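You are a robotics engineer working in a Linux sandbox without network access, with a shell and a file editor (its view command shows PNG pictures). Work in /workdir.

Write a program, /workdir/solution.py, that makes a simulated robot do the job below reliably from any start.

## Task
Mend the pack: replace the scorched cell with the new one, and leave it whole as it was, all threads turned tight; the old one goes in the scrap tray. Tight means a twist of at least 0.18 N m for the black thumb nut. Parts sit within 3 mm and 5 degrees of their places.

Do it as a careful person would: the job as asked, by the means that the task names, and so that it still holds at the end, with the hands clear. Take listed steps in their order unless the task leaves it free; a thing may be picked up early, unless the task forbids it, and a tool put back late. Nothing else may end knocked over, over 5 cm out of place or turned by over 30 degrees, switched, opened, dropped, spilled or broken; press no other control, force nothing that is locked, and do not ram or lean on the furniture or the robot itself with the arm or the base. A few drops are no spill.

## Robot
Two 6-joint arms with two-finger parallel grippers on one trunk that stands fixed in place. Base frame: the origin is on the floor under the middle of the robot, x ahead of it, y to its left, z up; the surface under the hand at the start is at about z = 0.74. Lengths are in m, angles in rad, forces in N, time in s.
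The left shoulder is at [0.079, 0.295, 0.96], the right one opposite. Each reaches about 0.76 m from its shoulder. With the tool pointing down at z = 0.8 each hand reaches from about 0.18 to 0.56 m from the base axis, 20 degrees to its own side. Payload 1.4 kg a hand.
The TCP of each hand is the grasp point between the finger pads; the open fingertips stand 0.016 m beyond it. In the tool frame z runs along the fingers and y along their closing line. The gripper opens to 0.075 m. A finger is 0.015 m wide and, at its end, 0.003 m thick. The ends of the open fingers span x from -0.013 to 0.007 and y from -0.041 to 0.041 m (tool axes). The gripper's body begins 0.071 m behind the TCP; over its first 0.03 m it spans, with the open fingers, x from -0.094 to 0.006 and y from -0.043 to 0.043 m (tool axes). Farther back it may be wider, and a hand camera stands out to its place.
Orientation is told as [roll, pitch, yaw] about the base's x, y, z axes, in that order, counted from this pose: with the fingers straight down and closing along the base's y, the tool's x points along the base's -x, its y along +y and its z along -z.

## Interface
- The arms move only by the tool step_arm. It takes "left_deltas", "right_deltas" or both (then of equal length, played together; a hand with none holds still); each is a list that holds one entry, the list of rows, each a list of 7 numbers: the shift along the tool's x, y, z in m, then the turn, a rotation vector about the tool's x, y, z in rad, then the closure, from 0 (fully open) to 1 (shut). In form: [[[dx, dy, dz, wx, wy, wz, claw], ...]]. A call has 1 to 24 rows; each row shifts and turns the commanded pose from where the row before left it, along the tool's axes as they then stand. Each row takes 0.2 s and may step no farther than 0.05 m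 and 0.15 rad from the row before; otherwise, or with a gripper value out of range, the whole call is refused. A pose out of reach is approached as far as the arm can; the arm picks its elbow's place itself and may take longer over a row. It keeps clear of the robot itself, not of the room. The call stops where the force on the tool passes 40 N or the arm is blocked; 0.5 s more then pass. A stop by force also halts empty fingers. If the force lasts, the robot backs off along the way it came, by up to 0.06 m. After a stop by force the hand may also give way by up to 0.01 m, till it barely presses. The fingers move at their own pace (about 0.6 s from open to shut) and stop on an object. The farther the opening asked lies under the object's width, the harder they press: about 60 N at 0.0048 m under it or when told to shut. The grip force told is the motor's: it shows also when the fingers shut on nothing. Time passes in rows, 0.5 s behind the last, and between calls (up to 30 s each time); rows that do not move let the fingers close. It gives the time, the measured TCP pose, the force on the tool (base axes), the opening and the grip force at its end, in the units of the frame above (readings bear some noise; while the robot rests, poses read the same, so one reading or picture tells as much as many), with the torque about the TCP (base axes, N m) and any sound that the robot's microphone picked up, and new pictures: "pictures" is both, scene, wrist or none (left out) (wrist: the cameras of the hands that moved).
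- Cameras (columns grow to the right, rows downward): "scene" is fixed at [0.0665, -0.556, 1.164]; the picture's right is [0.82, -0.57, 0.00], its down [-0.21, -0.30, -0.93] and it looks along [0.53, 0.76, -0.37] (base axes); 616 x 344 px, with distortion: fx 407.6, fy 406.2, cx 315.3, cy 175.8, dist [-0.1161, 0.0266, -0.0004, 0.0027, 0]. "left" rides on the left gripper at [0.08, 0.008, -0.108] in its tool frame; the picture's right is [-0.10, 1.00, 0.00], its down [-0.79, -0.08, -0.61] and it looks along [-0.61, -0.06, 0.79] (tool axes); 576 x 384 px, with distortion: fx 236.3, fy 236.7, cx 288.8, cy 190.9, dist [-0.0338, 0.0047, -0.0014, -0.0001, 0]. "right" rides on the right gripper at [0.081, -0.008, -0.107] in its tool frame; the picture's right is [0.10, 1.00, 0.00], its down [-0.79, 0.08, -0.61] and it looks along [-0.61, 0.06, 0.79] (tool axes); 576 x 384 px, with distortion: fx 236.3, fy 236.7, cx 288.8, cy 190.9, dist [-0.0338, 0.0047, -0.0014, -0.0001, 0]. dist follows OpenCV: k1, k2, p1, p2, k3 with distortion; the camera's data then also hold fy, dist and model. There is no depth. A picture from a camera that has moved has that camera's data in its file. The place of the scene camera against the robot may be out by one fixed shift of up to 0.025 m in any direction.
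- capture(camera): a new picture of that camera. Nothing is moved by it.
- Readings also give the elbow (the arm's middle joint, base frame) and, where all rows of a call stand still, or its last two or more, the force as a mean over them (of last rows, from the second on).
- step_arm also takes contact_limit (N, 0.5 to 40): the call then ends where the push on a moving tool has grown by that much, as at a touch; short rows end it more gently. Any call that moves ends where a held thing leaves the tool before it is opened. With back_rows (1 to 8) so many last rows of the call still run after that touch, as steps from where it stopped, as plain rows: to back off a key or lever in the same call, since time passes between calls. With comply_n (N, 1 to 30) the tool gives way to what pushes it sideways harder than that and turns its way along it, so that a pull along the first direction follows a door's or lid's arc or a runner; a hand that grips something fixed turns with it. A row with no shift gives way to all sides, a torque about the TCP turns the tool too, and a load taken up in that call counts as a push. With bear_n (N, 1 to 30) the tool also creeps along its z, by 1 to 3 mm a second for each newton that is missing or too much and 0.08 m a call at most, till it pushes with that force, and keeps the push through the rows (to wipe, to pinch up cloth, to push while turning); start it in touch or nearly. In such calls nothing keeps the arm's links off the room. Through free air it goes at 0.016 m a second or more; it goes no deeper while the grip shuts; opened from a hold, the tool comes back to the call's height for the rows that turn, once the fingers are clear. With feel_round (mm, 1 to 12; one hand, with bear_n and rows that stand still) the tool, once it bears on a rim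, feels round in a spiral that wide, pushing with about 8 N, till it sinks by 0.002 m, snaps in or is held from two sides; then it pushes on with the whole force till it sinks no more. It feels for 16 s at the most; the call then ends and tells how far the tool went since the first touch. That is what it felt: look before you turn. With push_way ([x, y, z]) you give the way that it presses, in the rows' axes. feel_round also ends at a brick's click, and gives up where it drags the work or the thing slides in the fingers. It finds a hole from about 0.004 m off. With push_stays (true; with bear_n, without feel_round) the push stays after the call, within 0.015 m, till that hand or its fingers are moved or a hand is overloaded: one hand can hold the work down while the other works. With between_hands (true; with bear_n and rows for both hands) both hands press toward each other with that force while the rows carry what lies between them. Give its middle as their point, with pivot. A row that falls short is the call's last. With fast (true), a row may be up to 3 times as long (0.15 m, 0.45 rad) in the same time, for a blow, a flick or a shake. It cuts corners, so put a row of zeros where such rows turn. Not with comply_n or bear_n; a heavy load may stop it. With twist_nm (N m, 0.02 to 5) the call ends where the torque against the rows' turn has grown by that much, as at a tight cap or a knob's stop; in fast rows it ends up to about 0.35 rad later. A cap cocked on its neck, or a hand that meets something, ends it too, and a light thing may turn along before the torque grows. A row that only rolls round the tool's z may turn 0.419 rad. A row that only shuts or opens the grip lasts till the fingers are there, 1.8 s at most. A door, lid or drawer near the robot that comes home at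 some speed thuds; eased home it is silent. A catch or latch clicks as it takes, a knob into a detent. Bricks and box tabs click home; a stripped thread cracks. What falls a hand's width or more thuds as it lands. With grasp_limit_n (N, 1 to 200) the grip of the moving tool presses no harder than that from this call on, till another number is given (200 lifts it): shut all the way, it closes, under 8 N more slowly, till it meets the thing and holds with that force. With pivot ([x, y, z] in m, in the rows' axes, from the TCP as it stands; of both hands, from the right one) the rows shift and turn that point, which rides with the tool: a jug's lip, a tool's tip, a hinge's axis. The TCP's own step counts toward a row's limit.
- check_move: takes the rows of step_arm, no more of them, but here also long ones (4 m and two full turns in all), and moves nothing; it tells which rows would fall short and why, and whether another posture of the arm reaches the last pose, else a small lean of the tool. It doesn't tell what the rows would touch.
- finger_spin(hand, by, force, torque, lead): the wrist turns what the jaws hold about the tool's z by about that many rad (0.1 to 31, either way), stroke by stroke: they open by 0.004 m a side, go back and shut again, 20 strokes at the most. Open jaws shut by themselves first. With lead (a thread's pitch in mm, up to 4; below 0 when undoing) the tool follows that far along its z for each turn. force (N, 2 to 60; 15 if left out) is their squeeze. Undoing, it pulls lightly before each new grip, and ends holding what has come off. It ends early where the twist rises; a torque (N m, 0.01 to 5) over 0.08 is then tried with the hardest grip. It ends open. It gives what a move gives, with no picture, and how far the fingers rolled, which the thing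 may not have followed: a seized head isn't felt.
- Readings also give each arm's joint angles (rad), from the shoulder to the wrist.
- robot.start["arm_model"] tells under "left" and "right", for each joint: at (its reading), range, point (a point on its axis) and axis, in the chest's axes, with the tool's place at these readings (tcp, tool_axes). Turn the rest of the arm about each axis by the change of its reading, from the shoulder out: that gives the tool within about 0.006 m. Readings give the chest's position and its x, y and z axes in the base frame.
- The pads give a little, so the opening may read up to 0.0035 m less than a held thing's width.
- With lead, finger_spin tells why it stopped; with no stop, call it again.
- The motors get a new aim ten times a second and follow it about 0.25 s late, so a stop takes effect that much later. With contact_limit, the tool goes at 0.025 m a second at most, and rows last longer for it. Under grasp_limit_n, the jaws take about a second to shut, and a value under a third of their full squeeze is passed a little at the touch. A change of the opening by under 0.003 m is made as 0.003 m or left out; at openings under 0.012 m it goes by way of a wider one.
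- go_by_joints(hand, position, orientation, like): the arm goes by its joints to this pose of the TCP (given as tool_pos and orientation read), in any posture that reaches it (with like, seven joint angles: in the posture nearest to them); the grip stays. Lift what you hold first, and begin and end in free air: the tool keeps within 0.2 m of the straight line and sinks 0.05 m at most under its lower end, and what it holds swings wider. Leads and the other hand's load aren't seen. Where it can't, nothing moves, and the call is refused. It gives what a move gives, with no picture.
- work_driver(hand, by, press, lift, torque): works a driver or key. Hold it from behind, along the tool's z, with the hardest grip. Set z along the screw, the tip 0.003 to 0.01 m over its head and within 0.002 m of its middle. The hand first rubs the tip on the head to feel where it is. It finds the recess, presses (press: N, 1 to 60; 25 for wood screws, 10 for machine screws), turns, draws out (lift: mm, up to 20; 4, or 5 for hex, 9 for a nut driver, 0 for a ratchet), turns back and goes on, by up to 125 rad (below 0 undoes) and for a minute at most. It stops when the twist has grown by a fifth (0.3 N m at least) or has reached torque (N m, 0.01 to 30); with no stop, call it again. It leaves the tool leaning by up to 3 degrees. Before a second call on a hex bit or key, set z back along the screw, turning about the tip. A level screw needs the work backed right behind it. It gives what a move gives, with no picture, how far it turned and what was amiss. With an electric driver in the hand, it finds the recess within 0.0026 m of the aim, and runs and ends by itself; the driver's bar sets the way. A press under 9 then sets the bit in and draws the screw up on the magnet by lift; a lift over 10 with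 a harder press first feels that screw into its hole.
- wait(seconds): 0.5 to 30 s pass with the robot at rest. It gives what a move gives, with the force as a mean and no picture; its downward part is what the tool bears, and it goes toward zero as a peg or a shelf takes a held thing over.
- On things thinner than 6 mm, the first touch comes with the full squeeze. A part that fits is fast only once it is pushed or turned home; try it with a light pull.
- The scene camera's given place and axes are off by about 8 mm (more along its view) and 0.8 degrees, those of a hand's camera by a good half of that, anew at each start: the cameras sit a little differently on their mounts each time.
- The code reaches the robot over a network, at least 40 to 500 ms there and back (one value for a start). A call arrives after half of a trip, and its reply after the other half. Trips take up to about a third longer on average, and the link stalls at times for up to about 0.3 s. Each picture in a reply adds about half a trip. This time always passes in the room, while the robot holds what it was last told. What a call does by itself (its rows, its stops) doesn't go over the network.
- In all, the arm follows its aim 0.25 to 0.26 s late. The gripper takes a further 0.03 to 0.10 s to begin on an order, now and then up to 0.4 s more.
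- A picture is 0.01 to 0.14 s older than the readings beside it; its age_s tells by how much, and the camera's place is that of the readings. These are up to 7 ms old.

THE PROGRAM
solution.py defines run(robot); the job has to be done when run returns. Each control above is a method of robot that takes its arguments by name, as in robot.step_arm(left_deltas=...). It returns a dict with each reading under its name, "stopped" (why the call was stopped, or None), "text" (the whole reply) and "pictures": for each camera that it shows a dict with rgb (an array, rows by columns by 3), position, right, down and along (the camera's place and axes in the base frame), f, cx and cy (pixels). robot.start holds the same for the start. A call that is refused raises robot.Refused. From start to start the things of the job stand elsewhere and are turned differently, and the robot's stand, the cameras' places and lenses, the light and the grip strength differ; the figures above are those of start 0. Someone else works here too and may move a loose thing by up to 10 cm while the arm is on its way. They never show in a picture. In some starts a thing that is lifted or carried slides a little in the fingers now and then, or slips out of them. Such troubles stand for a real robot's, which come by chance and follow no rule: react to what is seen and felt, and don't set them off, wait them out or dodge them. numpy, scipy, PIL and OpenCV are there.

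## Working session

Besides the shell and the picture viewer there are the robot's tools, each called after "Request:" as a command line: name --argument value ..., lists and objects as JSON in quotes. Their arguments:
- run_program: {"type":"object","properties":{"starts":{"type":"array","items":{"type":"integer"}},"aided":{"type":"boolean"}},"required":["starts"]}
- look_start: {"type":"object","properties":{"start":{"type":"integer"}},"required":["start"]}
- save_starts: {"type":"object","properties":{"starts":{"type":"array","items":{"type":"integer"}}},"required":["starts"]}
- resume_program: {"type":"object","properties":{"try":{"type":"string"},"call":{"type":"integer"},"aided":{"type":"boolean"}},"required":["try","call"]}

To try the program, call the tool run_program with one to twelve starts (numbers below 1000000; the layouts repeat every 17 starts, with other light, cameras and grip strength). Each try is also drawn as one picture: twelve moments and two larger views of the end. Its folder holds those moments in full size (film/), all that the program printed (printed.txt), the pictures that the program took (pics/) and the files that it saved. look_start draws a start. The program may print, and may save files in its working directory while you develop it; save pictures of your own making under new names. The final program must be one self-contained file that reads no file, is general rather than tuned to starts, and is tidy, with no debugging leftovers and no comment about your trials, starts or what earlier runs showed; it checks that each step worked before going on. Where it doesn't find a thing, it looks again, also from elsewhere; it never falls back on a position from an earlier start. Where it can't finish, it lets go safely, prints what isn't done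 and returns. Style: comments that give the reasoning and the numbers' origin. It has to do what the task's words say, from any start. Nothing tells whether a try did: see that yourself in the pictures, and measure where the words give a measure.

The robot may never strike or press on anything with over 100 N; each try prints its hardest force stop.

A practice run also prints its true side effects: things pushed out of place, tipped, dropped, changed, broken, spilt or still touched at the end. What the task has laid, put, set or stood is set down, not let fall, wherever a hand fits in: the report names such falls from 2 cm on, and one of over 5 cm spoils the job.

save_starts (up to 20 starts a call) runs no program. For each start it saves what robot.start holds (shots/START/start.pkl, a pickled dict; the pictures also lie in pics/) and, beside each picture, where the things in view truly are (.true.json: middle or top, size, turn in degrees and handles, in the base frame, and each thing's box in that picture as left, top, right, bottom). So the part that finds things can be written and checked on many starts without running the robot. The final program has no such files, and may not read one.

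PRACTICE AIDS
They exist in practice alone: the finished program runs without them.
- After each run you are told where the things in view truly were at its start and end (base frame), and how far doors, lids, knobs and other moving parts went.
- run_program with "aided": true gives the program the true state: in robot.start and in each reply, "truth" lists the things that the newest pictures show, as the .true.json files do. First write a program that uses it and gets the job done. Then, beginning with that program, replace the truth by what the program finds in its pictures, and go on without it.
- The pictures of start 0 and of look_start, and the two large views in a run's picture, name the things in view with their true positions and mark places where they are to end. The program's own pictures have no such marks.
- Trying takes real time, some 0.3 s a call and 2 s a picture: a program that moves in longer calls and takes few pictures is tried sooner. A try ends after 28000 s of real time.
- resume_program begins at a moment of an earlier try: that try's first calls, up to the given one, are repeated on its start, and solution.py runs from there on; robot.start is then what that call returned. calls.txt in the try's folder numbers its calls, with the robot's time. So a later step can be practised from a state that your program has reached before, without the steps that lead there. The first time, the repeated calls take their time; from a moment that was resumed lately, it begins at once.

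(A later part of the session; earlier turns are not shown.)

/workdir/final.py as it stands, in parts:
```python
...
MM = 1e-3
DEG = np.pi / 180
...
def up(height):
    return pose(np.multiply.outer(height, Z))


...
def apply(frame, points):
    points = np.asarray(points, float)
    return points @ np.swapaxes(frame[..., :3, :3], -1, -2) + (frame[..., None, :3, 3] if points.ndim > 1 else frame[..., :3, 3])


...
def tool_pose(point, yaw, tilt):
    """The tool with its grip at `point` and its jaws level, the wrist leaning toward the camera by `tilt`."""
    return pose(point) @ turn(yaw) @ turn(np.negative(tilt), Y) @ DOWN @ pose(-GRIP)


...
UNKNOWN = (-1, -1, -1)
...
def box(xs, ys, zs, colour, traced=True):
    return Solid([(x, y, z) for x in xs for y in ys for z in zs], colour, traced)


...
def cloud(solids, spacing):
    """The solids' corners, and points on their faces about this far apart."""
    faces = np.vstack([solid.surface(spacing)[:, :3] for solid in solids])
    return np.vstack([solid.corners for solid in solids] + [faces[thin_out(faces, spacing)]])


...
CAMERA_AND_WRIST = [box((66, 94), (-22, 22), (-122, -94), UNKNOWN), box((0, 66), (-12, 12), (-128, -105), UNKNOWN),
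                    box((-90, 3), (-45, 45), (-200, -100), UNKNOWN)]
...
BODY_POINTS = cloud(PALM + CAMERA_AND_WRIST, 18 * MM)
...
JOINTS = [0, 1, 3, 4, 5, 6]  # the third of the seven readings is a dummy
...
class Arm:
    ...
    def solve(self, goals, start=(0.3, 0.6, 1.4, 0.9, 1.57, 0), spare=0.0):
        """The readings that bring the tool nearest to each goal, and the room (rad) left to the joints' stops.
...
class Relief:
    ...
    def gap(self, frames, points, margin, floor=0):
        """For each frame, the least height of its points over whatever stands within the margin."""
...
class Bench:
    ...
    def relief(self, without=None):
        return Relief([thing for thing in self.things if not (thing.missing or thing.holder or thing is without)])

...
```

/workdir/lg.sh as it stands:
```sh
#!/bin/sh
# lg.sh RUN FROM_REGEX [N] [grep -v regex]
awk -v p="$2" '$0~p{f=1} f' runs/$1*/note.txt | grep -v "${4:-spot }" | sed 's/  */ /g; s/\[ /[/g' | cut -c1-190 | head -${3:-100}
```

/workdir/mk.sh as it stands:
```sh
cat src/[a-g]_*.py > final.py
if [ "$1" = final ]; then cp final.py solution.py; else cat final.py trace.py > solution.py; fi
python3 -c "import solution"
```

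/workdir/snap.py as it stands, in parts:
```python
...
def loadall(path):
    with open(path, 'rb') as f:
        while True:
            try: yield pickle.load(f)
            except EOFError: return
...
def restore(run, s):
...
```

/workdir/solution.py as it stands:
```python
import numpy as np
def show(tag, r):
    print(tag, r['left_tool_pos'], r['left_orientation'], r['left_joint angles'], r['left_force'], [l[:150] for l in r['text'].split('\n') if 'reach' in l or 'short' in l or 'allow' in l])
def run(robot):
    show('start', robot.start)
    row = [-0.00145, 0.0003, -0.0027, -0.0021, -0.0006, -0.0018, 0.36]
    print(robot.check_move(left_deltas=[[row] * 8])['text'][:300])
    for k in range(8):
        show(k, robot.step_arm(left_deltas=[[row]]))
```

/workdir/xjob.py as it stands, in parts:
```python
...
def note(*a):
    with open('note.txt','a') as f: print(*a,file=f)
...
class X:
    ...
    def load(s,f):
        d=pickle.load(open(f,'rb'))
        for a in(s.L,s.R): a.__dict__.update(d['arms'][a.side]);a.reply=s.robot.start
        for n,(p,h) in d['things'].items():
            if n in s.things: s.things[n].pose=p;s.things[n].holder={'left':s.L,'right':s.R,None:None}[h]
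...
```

Request:
resume_program --try "023_start25" --call 790 --aided true

```text
start 25: the program ran to its end; ended at 1446 s after 9 calls; force stops 0; side effects: none; picture: runs/026_start25/film.png
truly, at the start (base frame, m): green cell middle [0.54, 0.16, 0.784], turned -90.0 degrees; green cell middle [0.54, 0.13, 0.784], turned -90.0 degrees; green cell middle [0.54, 0.1, 0.784], turned -90.0 degrees; new cell middle [0.446, 0.413, 0.772], turned 25.0 degrees; pack cover middle [0.54, 0.1, 0.824], turned -90.0 degrees; black thumb nut middle [0.54, 0.187, 0.844], turned -90.0 degrees; black thumb nut middle [0.54, 0.013, 0.844], turned -90.0 degrees; scrap top [0.54, -0.17, 0.744], turned -90.0 degrees; five-cell pack base middle [0.54, 0.1, 0.797], turned -90.0 degrees; scrap tray middle [0.54, -0.17, 0.757], turned -90.0 degrees
truly, at the end (base frame, m): pack cover middle [0.549, 0.1, 0.826], turned -90.0 degrees; black thumb nut middle [0.553, 0.187, 0.852], turned 134.0 degrees; black thumb nut middle [0.552, 0.013, 0.846], turned -90.0 degrees; scorched cell middle [0.54, -0.169, 0.776], turned 0.0 degrees; scrap top [0.54, -0.17, 0.744], turned -90.0 degrees; five-cell pack base middle [0.546, 0.1, 0.799], turned -90.0 degrees; leaflet middle [0.746, -0.038, 0.873], turned -79.0 degrees; scrap tray middle [0.54, -0.17, 0.757], turned -90.0 degrees
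start [0.541, 0.1903, 0.8646] [0.024, -0.462, -1.896] [0.154, 1.031, 0.0, 0.735, 1.435, 1.112, -1.751] [-5.9, 0.4, -0.4] ["left joints allow a turn about the tool's z of: [0.175, -0.175]"]
every row is in reach
0 [0.5428, 0.1901, 0.8677] [0.035, -0.461, -1.9] [0.154, 1.03, 0.0, 0.724, 1.436, 1.112, -1.751] [-8.4, 1.1, -0.6] ["left joints allow a turn about the tool's z of: [0.175, -0.175]"]
1 [0.5483, 0.1896, 0.8707] [0.058, -0.457, -1.913] [0.152, 1.037, 0.0, 0.702, 1.435, 1.112, -1.754] [-7.4, 1.4, -1.2] ["left joints allow a turn about the tool's z of: [0.175, -0.175]"]
2 [0.5527, 0.189, 0.8733] [0.075, -0.45, -1.921] [0.154, 1.042, 0.0, 0.682, 1.433, 1.114, -1.754] [-12.7, 1.0, -1.6] ["left joints allow a turn about the tool's z of: [0.175, -0.175]"]
3 [0.5543, 0.1895, 0.876] [0.082, -0.448, -1.92] [0.152, 1.038, 0.0, 0.675, 1.431, 1.115, -1.751] [-10.3, 1.6, -3.2] ["left joints allow a turn about the tool's z of: [0.175, -0.175]"]
4 [0.5568, 0.1897, 0.8788] [0.094, -0.445, -1.925] [0.152, 1.037, 0.0, 0.667, 1.431, 1.115, -1.751] [-10.4, 0.5, -3.1] ["left joints allow a turn about the tool's z of: [0.175, -0.175]"]
5 [0.5596, 0.1888, 0.8806] [0.101, -0.443, -1.913] [0.154, 1.042, 0.0, 0.649, 1.428, 1.117, -1.733] [1.6, 0.5, -0.8] ["left joints allow a turn about the tool's z of: [0.175, 0.0]"]
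6 [0.563, 0.1907, 0.8811] [0.107, -0.434, -1.899] [0.152, 1.049, 0.0, 0.635, 1.424, 1.126, -1.717] [-21.4, 2.5, -7.8] ["left joints allow a turn about the tool's z of: [0.175, 0.0]"]
7 [0.5672, 0.1911, 0.8861] [0.129, -0.428, -1.916] [0.15, 1.047, 0.0, 0.62, 1.422, 1.129, -1.726] [-4.7, 0.2, -3.1] ["left joints allow a turn about the tool's z of: [0.175, 0.0]"]
```

```bash
cd /workdir; export OMP_NUM_THREADS=1 OPENBLAS_NUM_THREADS=1; cat > t25.py <<'E'
from snap import *
np.set_printoptions(precision=2,suppress=True)
for run in sorted(glob.glob('runs/01[5-9]*')+glob.glob('runs/02[0-3]*')):
    if not os.path.exists(run+'/tape.pkl'): continue
    T=list(loadall(run+'/tape.pkl')); s=T[0]; T=T[1:]
    if len(T)<100: continue
    for h in ('left','right'):
        J=np.array([r[h+'_joint angles'] for n,a,r in T if h+'_deltas' in a])
        if len(J)<60: continue
        J=J[:,JOINTS]; k=J[:,3].argmax()
        print(run[5:],h[0],len(J),'min',J.min(0),'max',J.max(0),'top j4',np.sort(J[:,3])[-8::3].round(3).tolist(),'at',J[k,4:])
print(s['arm_model']['left']['range'])
E
python3 t25.py
```

```text
020_start18 l 316 min [-0.84 -0.25  0.46 -0.01  1.07 -1.67] max [0.84 1.13 2.34 1.46 1.96 1.63] top j4 [1.358, 1.428, 1.461] at [ 1.11 -1.33]
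021_start18 l 481 min [-0.84 -0.25  0.53  0.01  1.07 -1.72] max [0.85 1.11 2.32 1.43 1.96 1.58] top j4 [1.41, 1.415, 1.429] at [ 1.58 -0.04]
022_start19 l 334 min [-0.84 -0.24  0.58 -0.01  0.88 -1.7 ] max [0.86 1.1  2.52 1.44 2.19 1.59] top j4 [1.389, 1.396, 1.428] at [ 1.57 -0.05]
022_start21 l 962 min [-0.88 -0.27  0.52 -0.23  0.9  -1.92] max [0.99 1.19 2.29 1.5  2.13 1.66] top j4 [1.4, 1.429, 1.501] at [ 1.14 -1.92]
022_start21 r 319 min [-0.84 -0.06  0.47 -0.2   1.08 -1.65] max [1.07 1.06 2.11 1.44 2.01 1.63] top j4 [1.433, 1.438, 1.438] at [ 1.15 -1.65]
022_start35 l 723 min [-0.85 -0.26  0.49 -0.61  0.71 -2.  ] max [0.85 1.16 2.57 1.44 2.04 1.64] top j4 [1.436, 1.44, 1.443] at [2.03 1.29]
023_start24 l 235 min [-0.84 -0.25  0.55  0.42  1.1  -1.65] max [0.77 0.99 2.35 1.53 2.   1.82] top j4 [1.295, 1.312, 1.443] at [1.59 0.05]
023_start25 l 920 min [-0.85 -0.26  0.49 -0.06  0.7  -1.94] max [0.85 1.13 2.41 1.44 2.11 1.77] top j4 [1.367, 1.426, 1.436] at [ 1.58 -0.05]
023_start27 l 938 min [-0.84 -0.26  0.48 -0.6   0.83 -1.63] max [0.9  1.18 2.48 1.48 2.33 1.66] top j4 [1.429, 1.438, 1.475] at [2.01 1.64]
023_start31 l 703 min [-0.86 -0.26  0.73 -0.12  1.12 -1.84] max [0.83 1.03 2.5  1.44 2.01 1.81] top j4 [1.363, 1.429, 1.433] at [ 1.58 -0.06]
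023_start33 l 715 min [-0.85 -0.25  0.81 -0.14  0.53 -1.99] max [0.76 0.99 2.57 1.42 1.99 1.75] top j4 [1.211, 1.272, 1.415] at [ 1.57 -0.05]
[[-2.58309, 3.01942], [-1.53589, 2.05949], [0.0, 0.0], [0.03491, 3.05433], [-1.53589, 1.53589], [0.03491, 3.10669], [-2.05949, 2.05949]]
```

```bash
cd /workdir; export OMP_NUM_THREADS=1 OPENBLAS_NUM_THREADS=1; cat > t22.py <<'E'
from snap import *
from snap import _p,_T,_hand
job,_=restore('runs/023_start22',dict(state=pickle.load(open('st22.pkl','rb'))))
a=job.arms[0]; a.high=a.high-0.11; 
for t in (job.cover,job.strip,*job.nuts): t.missing=True
c=job.new_cell; sh=c.shape; rel=job.relief(c)
P2=cloud([box((-94,6),(-43,43),(-100,-69),UNKNOWN)]+CAMERA_AND_WRIST,12*MM)
for gz in (50,32,15):
  print('grip',gz)
  for yaw in (0,-10,-20,-30,-40,-50):
    T=np.arange(15,46,2.5)
    H=tool_pose(apply(c.pose,gz*MM*Z),yaw*DEG,T*DEG)
    g=rel.gap(H,BODY_POINTS,10*MM)/MM; g2=rel.gap(H,P2,10*MM)/MM; r=a.solve(H)[1]; r2=a.solve(up(0.03)@H)[1]
    print(yaw,' '.join([f"{t}:{x:4.0f},{x2:4.0f}/{min(b,b2):.2f}" for t,x,x2,b,b2 in zip(T,g,g2,r,r2) if min(b,b2)>0][:5]))
print(a.points, a.rest)
E
python3 t22.py | head -80
```

```text
grip 50
0 27.5: -33, -34/0.12 30.0: -38, -39/0.21 32.5: -44, -45/0.28 35.0: -49, -50/0.33 37.5: -54, -55/0.38
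-10 27.5: -29, -36/0.11 30.0: -34, -41/0.20 32.5: -39, -46/0.27 35.0: -43, -52/0.33 37.5: -48, -48/0.38
-20 27.5:  34,  34/0.08 30.0:  29,  29/0.18 32.5:  24,  24/0.25 35.0:  19,  19/0.30 37.5:  17,  28/0.35
-30 30.0:  49,  49/0.12 32.5:  43,  43/0.20 35.0:  21,  39/0.26 37.5:  17,  34/0.31 40.0:  13,  17/0.35
-40 32.5:  35,  50/0.12 35.0:  32,  44/0.19 37.5:  21,  39/0.24 40.0:  13,  32/0.29 42.5: -18,  26/0.33
-50 35.0:  23,  39/0.04 37.5:  21,  33/0.13 40.0:  19,  27/0.18 42.5:  16,  21/0.23 45.0:  14,  15/0.27
grip 32
0 22.5: -12, -20/0.08 25.0:  -8, -25/0.18 27.5: -12, -29/0.26 30.0: -16, -34/0.32 32.5: -20, -17/0.37
-10 22.5: -20, -20/0.07 25.0: -25, -25/0.18 27.5: -29, -29/0.25 30.0: -16, -19/0.31 32.5: -20, -17/0.36
-20 22.5:  24,  24/0.03 25.0:  32,  32/0.15 27.5:  29,  34/0.23 30.0:  25,  29/0.29 32.5:  22,  24/0.34
-30 25.0:  31,  53/0.11 27.5:   5,  35/0.19 30.0:   2,  25/0.26 32.5:  -9,  21/0.31 35.0: -12,   4/0.35
-40 25.0:   7,  57/0.02 27.5:   1,  54/0.13 30.0:  -7,  37/0.20 32.5:  -9,  35/0.25 35.0: -11,  33/0.30
-50 30.0:  -2,  37/0.10 32.5: -28,  35/0.16 35.0: -30,  33/0.21 37.5: -33,  31/0.26 40.0: -36,  27/0.29
grip 15
0 20.0:   0,   2/0.14 22.5:  -4,  -2/0.22 25.0:  -1,  -5/0.29 27.5:  -4,  -9/0.34 30.0:  -8,  -8/0.39
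-10 20.0:   0,   2/0.13 22.5:   3,  -2/0.22 25.0:  -1,  -5/0.28 27.5:  -4,  -4/0.34 30.0:  -8,  -8/0.39
-20 20.0:  34,  39/0.12 22.5:   9,  30/0.20 25.0:   1,  22/0.27 27.5:  -5,   8/0.32 30.0:  -7,   1/0.37
-30 20.0:  -0,  39/0.08 22.5:  -3,  24/0.17 25.0:  -5,  15/0.24 27.5:  -6,   4/0.30 30.0:  -8, -11/0.34
-40 20.0:  -1,  35/0.01 22.5:  -3,  17/0.13 25.0:  -5,   6/0.20 27.5: -21,  -8/0.25 30.0: -31, -11/0.30
-50 22.5: -30,  42/0.05 25.0: -32,  34/0.13 27.5: -33,  32/0.19 30.0: -35,  37/0.24 32.5: -37,  19/0.28
[[0.1 0.3 0.9]
 [0.1 0.3 1. ]
 [0.1 0.3 1.2]
 [0.4 0.2 1.2]
 [0.4 0.2 1.2]
 [0.4 0.2 1.1]] [0.2 0.2 1.6 1.4 1.6 0.2]
```

```bash
cd /workdir; sh mk.sh; grep -n "slipped" runs/02[0-3]*/printed.txt; ./lg.sh 023_start31 'take off the contact' 60 'best_goal\|-> \[\| fit \|spot' | sed -n '14,36p' | cut -c1-170; grep -B22 -m1 'slipped' runs/022_start35/note.txt | grep -v 'fit \|best_goal\|spot' | sed 's/  */ /g' | cut -c1-170
```

```text
runs/022_start35/printed.txt:1:While trying to put in the new cell: the new cell slipped out of the fingers.
runs/023_start31/printed.txt:1:While trying to put in the contact strip: the contact strip slipped out of the fingers.
runs/023_start31/printed.txt:4:While trying to screw on the right nut: the right nut slipped out of the fingers.
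 651.6 c289 . l 1 <-0.1 -0.9 90.0 yaw -90 tilt 25 roll 0> lag [-0.4 -0.1 -0.9] w 37.0 F [1.3 -0.1 -0.1] Tz 0.02
 653.9 c290 . l 1 <0.5 -1.2 90.7 yaw -90 tilt 25 roll 1> lag [0.2 -0.3 -0.2] w 17.4 F [3.7 0.1 2.7] Tz -0.05
 655.0 c291 . l 2 <-0.0 -1.6 95.7 yaw -90 tilt 25 roll 0> lag [-0.4 -0.3 -3. ] w 17.4 F [-2.7 1.1 -1.3] Tz -0.05
 656.6 c292 . l 2 <-0.7 0.0 103.8 yaw -90 tilt 25 roll 0> lag [-1.1 1.3 -2.9] w 17.4 F [4.8 -1.3 -0.7] Tz 0.03
 658.2 c293 . l 2 <0.9 -0.5 110.7 yaw -90 tilt 25 roll 1> lag [0.4 0.8 -3.9] w 17.4 F [1.2 0.9 -2.2] Tz -0.02
 659.3 c294 . l 2 <1.0 -0.2 119.1 yaw -90 tilt 25 roll 1> lag [0.6 1.1 -3.6] w 17.4 F [0. 0. -2.] Tz 0.02
 660.1 c295 look#50 left <0.6 -0.3 118.8 yaw -90 tilt 25 roll 0> HELD [0.9 0.4 105.6 | 0.3 -0.4 0.2] slid [0.1 0.2 0.6 | 0.2 -0.0 0.2]
 660.1 c295 set_down(contact strip, [-180.0 190.0 0.0 | 0.0 0.0 20.0])
 663.7 c296 . l 12 <-179.8 188.2 88.1 yaw -70 tilt 25 roll -0> lag [-0.1 -1.3 -2.3] w 17.4 F [3. 1.9 -1.4] Tz -0.02
 664.6 c297 look#51 left <-179.9 188.7 87.8 yaw -70 tilt 25 roll -0> HELD [-179.9 189.1 74.4 | 0.2 -0.1 19.9] slid [0.2 -0.2 0.3 | -0.2 -0.4 0.0]
 666.4 c298 . l 4 <-179.2 189.7 43.0 yaw -70 tilt 25 roll -0> lag [0.7 -0. -0.3] w 17.4 F [0.2 -0.9 0.7] Tz 0.04
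 667.3 c299 look#52 left <-179.3 189.2 43.1 yaw -70 tilt 25 roll -0> HELD [-179.3 189.5 29.6 | 0.1 -0.2 19.9] slid [0.1 -0.3 0.2 | -0.2 -0.4 -0.0]
 668.7 c300 . l 2 <-179.4 189.9 23.3 yaw -70 tilt 25 roll -0> lag [0.6 0. -0.1] w 17.4 F [0.5 -0.9 0.7] Tz 0.01
 668.7 c300 lower([-180.0 190.0 0.0 | 0.0 0.0 20.0], array(11,))
 669.6 c301 . l 1 <-179.4 189.8 18.9 yaw -70 tilt 25 roll -0> lag [0.6 -0. -0.6] w 17.4 F [0.1 -0.8 0.4] Tz -0.03
 670.5 c302 . l 1 <-179.1 189.6 15.1 yaw -70 tilt 25 roll -0> lag [0.9 -0.2 -1.4] w 17.4 F [-0.5 -0.1 1.1] Tz 0.01
 671.4 c303 . l 1 <-179.8 190.3 13.6 yaw -70 tilt 25 roll -1> lag [0.1 0.6 -1.6] w 17.4 F [-0.3 -1.1 -0.6] Tz 0.01
 672.3 c304 . l 1 <-179.7 189.1 13.2 yaw -70 tilt 25 roll -1> lag [0.3 -0.6 -0.4] w 17.4 F [1. 0.4 7.1] Tz 0.01
 673.2 c305 . l 1 <-179.8 189.6 13.3 yaw -70 tilt 25 roll -1> lag [0.2 -0.1 -2.1] w 17.4 F [-0.6 -0.1 3.6] Tz 0.03
 673.2 c305 -> False
 673.2 c305 let_go(0.0000)
 674.7 c306 . l 1 <-179.5 189.2 13.5 yaw -70 tilt 25 roll -1> lag [0.5 -0.5 -1.9] w 36.5 F [0.6 -0.1 1.6] Tz 0.01
 675.5 c307 look#53 left <-179.7 189.6 13.5 yaw -70 tilt 25 roll -1> contact strip True [-176.4 191.1 -0.2 | -0.1 -0.4 20.0]
 704.0 c312 . l 1 <-42.2 164.0 84.9 yaw 3 tilt 20 roll -0> lag [-1.5 -1.4 -0.3] w 47.9 F [-3.1 0. -0.5] Tz -0.04
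 705.0 c313 look#71 left <-42.0 164.1 84.8 yaw 3 tilt 20 roll -0> new cell True [-39.5 165.9 0.1 | -0.1 0.1 -12.3]
 706.3 c314 . l 1 <-41.3 164.8 79.2 yaw 3 tilt 20 roll -0> lag [-1.9 -1.1 1.1] w 44.9 F [-0.3 -0.5 1.8] Tz -0.01
 707.2 c315 look#72 left <-41.5 164.2 79.2 yaw 3 tilt 20 roll -0> new cell True [-39.5 165.9 -0.1 | -0.1 0.0 -12.3]
 708.5 c316 . l 1 <-39.8 166.3 76.9 yaw 3 tilt 20 roll -0> lag [-0.3 0.2 -1. ] w 44.9 F [-1.2 -0.2 -0.2] Tz -0.06
 709.6 c317 . l 2 <-38.5 167.2 50.0 yaw 3 tilt 20 roll -0> lag [0.9 1.1 0.1] w 44.9 F [ 0.3 -0.5 1.3] Tz -0.05
 710.6 c318 look#73 left <-38.4 167.1 50.1 yaw 3 tilt 20 roll -0> new cell True [-39.6 165.9 0.2 | -0.0 0.1 -12.3]
 711.9 c319 . l 1 <-39.1 166.1 49.8 yaw 3 tilt 20 roll -0> lag [ 0.4 0.1 -0.4] w 44.9 F [-3.4 -0.2 -0.1] Tz 0.0
 714.0 c320 . l 1 <-38.7 166.5 49.8 yaw 3 tilt 20 roll 0> lag [ 0.8 0.5 -0.4] w 25.1 F [-0.9 0. 2.5] Tz -0.02
 715.1 c321 . l 2 <-39.9 166.6 54.9 yaw 3 tilt 20 roll 0> lag [-1.1 -0. -2.3] w 25.1 F [ 3.3 -0.4 -1.5] Tz -0.01
 716.3 c322 . l 2 <-39.3 166.2 61.8 yaw 3 tilt 20 roll 0> lag [-0.5 -0.4 -2.9] w 25.1 F [-0.5 0.9 -3.4] Tz -0.04
 717.2 c323 look#74 left <-38.9 167.3 62.2 yaw 3 tilt 20 roll 0> HELD [-40.0 167.4 12.8 | 0.2 0.3 -12.2] slid [0.0 -0.0 0.2 | -0.0 -0.0 0.0]
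 717.2 c323 -> [0.0 -30.0 12.0 | -0.0 -0.0 -105.0]
 717.2 c323 -> [0.0 -30.0 12.0 | -0.0 -0.0 -105.0]
 717.2 c323 insert(new cell, [0.0 -30.0 12.0 | -0.0 -0.0 -105.0])
 719.8 c324 STOP stopped in row 4 (left hand): the held thing left the tool; the commanded pose is now the measured one
 719.8 c324 . l 17 <-36.6 165.8 118.0 yaw 3 tilt 20 roll 0> lag [0. 0. 0.] w 0.0 F [1. 0.5 0. ] Tz 0.03
 719.8 c324 !! insert: Mishap the new cell slipped out of the fingers
```

```bash
cd /workdir; cat runs/023_start31/printed.txt | cut -c1-150 | head; grep -B26 -A3 -m1 'slipped' runs/023_start31/note.txt | grep -v 'fit \|best_goal\|spot\|-> \[' | sed 's/  */ /g' | cut -c1-180; export OMP_NUM_THREADS=1; python3 - <<'E'
from snap import *
run='runs/023_start31'
n=int([l for l in open(run+'/note.txt') if 'slipped' in l][0].split()[1][1:])
for i,x in enumerate(loadall(run+'/tape.pkl')):
    if n-16<=i<=n+3:
        r=x[2]; print(i,r['clock'],r['left_tool_pos'],r['left_grip_width'],r['left_gripper_force'],[(t['centre'],t.get('tilt')) for t in r.get('truth') or [] if 'strip' in t['name']],[l for l in r['text'].split('\n') if not l.startswith(('left','right','clock','chest'))])
E
```

```text
While trying to put in the contact strip: the contact strip slipped out of the fingers.
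While trying to put in the contact strip: the left nut isn't where it was.
While trying to screw on the right nut: the right nut doesn't show on its stud.
While trying to screw on the right nut: the right nut slipped out of the fingers.
While trying to screw on the left nut: no grasp brings the left nut to its place.
While trying to screw on the left nut: no grasp brings the left nut to its place.
While trying to screw on the left nut: no grasp brings the left nut to its place.
While trying to screw on the left nut: no grasp brings the left nut to its place.
While trying to screw on the left nut: no grasp brings the left nut to its place.
While trying to screw on the left nut: no grasp brings the left nut to its place.
 807.2 c419 put_back(contact strip)
 807.2 c419 fetch(contact strip, Goals(1))
 807.2 c419 pick(contact strip, <0.0 0.0 14.0 yaw -90 tilt 25 roll 0>)
 810.9 c420 . l 12 <-178.9 190.6 81.9 yaw -70 tilt 25 roll 0> lag [-2.4 -0.2 -3. ] w 46.1 F [ 2.1 0. -1.9] Tz 0.03
 812.0 c421 . l 1 <-178.7 190.7 81.9 yaw -69 tilt 25 roll 0> lag [-1.4 0.2 -1.7] w 37.1 F [ 1.5 -0.5 0.6] Tz 0.01
 812.9 c422 look#75 left <-179.0 190.4 81.8 yaw -70 tilt 25 roll 0> contact strip True [-176.4 191.4 -0.3 | -0.1 -0.1 20.0]
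 814.5 c423 . l 3 <-176.0 190.9 42.5 yaw -70 tilt 25 roll 0> lag [ 0.2 -0.7 0.9] w 37.1 F [ 0.1 -0.3 1.6] Tz 0.04
 815.4 c424 look#76 left <-175.8 191.2 42.6 yaw -70 tilt 25 roll 0> contact strip True [-175.9 191.4 -0.1 | 0.0 -0.1 20.0]
 816.8 c425 . l 2 <-174.8 190.4 15.2 yaw -70 tilt 25 roll 0> lag [ 1.4 -1. 1.4] w 37.1 F [-0.7 0.4 2.2] Tz 0.01
 817.7 c426 look#77 left <-174.8 190.9 15.1 yaw -70 tilt 25 roll 0> contact strip True [-175.9 191.0 -0.2 | -0.0 -0.7 20.0]
 818.9 c427 . l 1 <-176.7 190.8 13.2 yaw -70 tilt 25 roll 1> lag [-0.5 -0. -0.6] w 37.1 F [ 2.7 0. -0.5] Tz 0.07
 821.2 c428 . l 1 <-175.0 190.0 13.2 yaw -70 tilt 25 roll 1> lag [ 1.2 -0.8 -0.5] w 17.4 F [ 0.6 -0.3 0.3] Tz -0.05
 822.3 c429 . l 2 <-174.4 189.2 20.1 yaw -70 tilt 25 roll 1> lag [ 0.7 -0.9 -0.5] w 18.2 F [-0.2 1.8 -1.4] Tz -0.06
 823.4 c430 . l 2 <-173.8 190.1 27.6 yaw -70 tilt 25 roll 1> lag [ 1.3 0.1 -0.6] w 17.3 F [-1.9 -1.5 0.1] Tz -0.01
 824.3 c431 look#78 left <-174.4 189.9 28.1 yaw -70 tilt 25 roll 1> HELD [-174.8 191.5 7.9 | 0.2 -1.8 19.4] slid [0.0 -0.0 0.0 | -0.0 0.0 -0.0]
 824.3 c431 insert(contact strip, [0.0 0.0 77.0 | 0.0 0.0 0.0])
 828.0 c432 STOP stopped in row 11 (left hand): the held thing left the tool; the commanded pose is now the measured one
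 828.0 c432 . l 14 <-75.4 98.7 116.1 yaw -82 tilt 26 roll 0> lag [0. 0. 0.] w 0.0 F [ 0.7 -0.1 0.4] Tz 0.01
 828.0 c432 !! insert: Mishap the contact strip slipped out of the fingers
 828.0 c432 !! put_back: Mishap the contact strip slipped out of the fingers
 829.1 c433 . l 1 <-75.4 98.8 116.1 yaw -82 tilt 26 roll 0> lag [0. 0.1 0. ] w 47.7 F [0.3 0.3 0.4] Tz 0.01
 829.1 c433 recover(contact strip)
416 804.0 [0.4906, 0.1113, 0.8138] 0.0251 25.7 [] []
417 804.9 [0.4906, 0.1113, 0.8138] 0.0251 25.2 [] []
418 806.3 [0.4905, 0.1114, 0.8137] 0.0461 0.1 [] []
419 807.2 [0.4905, 0.1114, 0.8136] 0.0461 0.1 [] []
420 810.9 [0.3101, 0.3475, 0.8332] 0.0461 0.0 [] []
421 812.0 [0.3102, 0.3477, 0.8332] 0.0371 0.0 [] []
422 812.9 [0.3101, 0.3477, 0.8331] 0.0371 0.1 [([0.313, 0.341, 0.747], 0)] []
423 814.5 [0.3129, 0.3484, 0.7934] 0.0371 0.0 [([0.313, 0.341, 0.747], 0)] []
424 815.4 [0.3128, 0.3484, 0.7933] 0.0371 0.1 [([0.313, 0.341, 0.747], 0)] []
425 816.8 [0.314, 0.3478, 0.7657] 0.0371 0.1 [([0.313, 0.341, 0.747], 0)] []
426 817.7 [0.3138, 0.3477, 0.7655] 0.0371 0.0 [([0.313, 0.341, 0.747], 0)] []
427 818.9 [0.3119, 0.3478, 0.7637] 0.0371 0.0 [([0.313, 0.341, 0.747], 0)] []
428 821.2 [0.3136, 0.347, 0.7638] 0.0174 15.8 [([0.314, 0.341, 0.747], 0)] []
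429 822.3 [0.3143, 0.3461, 0.7709] 0.0182 0.1 [([0.314, 0.34, 0.747], 0)] []
430 823.4 [0.315, 0.3471, 0.7784] 0.0173 16.3 [([0.315, 0.34, 0.754], 0)] []
431 824.3 [0.3145, 0.3473, 0.7789] 0.0173 15.8 [([0.315, 0.341, 0.755], 0)] []
432 828.0 [0.4159, 0.2499, 0.8677] 0.0 2.8 [] ['stopped in row 11 (left hand): the held thing left the tool; the commanded pose is now the measured one']
433 829.1 [0.4159, 0.25, 0.8677] 0.0477 0.1 [] []
434 830.0 [0.4159, 0.25, 0.8677] 0.0477 0.1 [] []
435 830.8 [0.4158, 0.25, 0.8676] 0.0477 0.0 [] []
```

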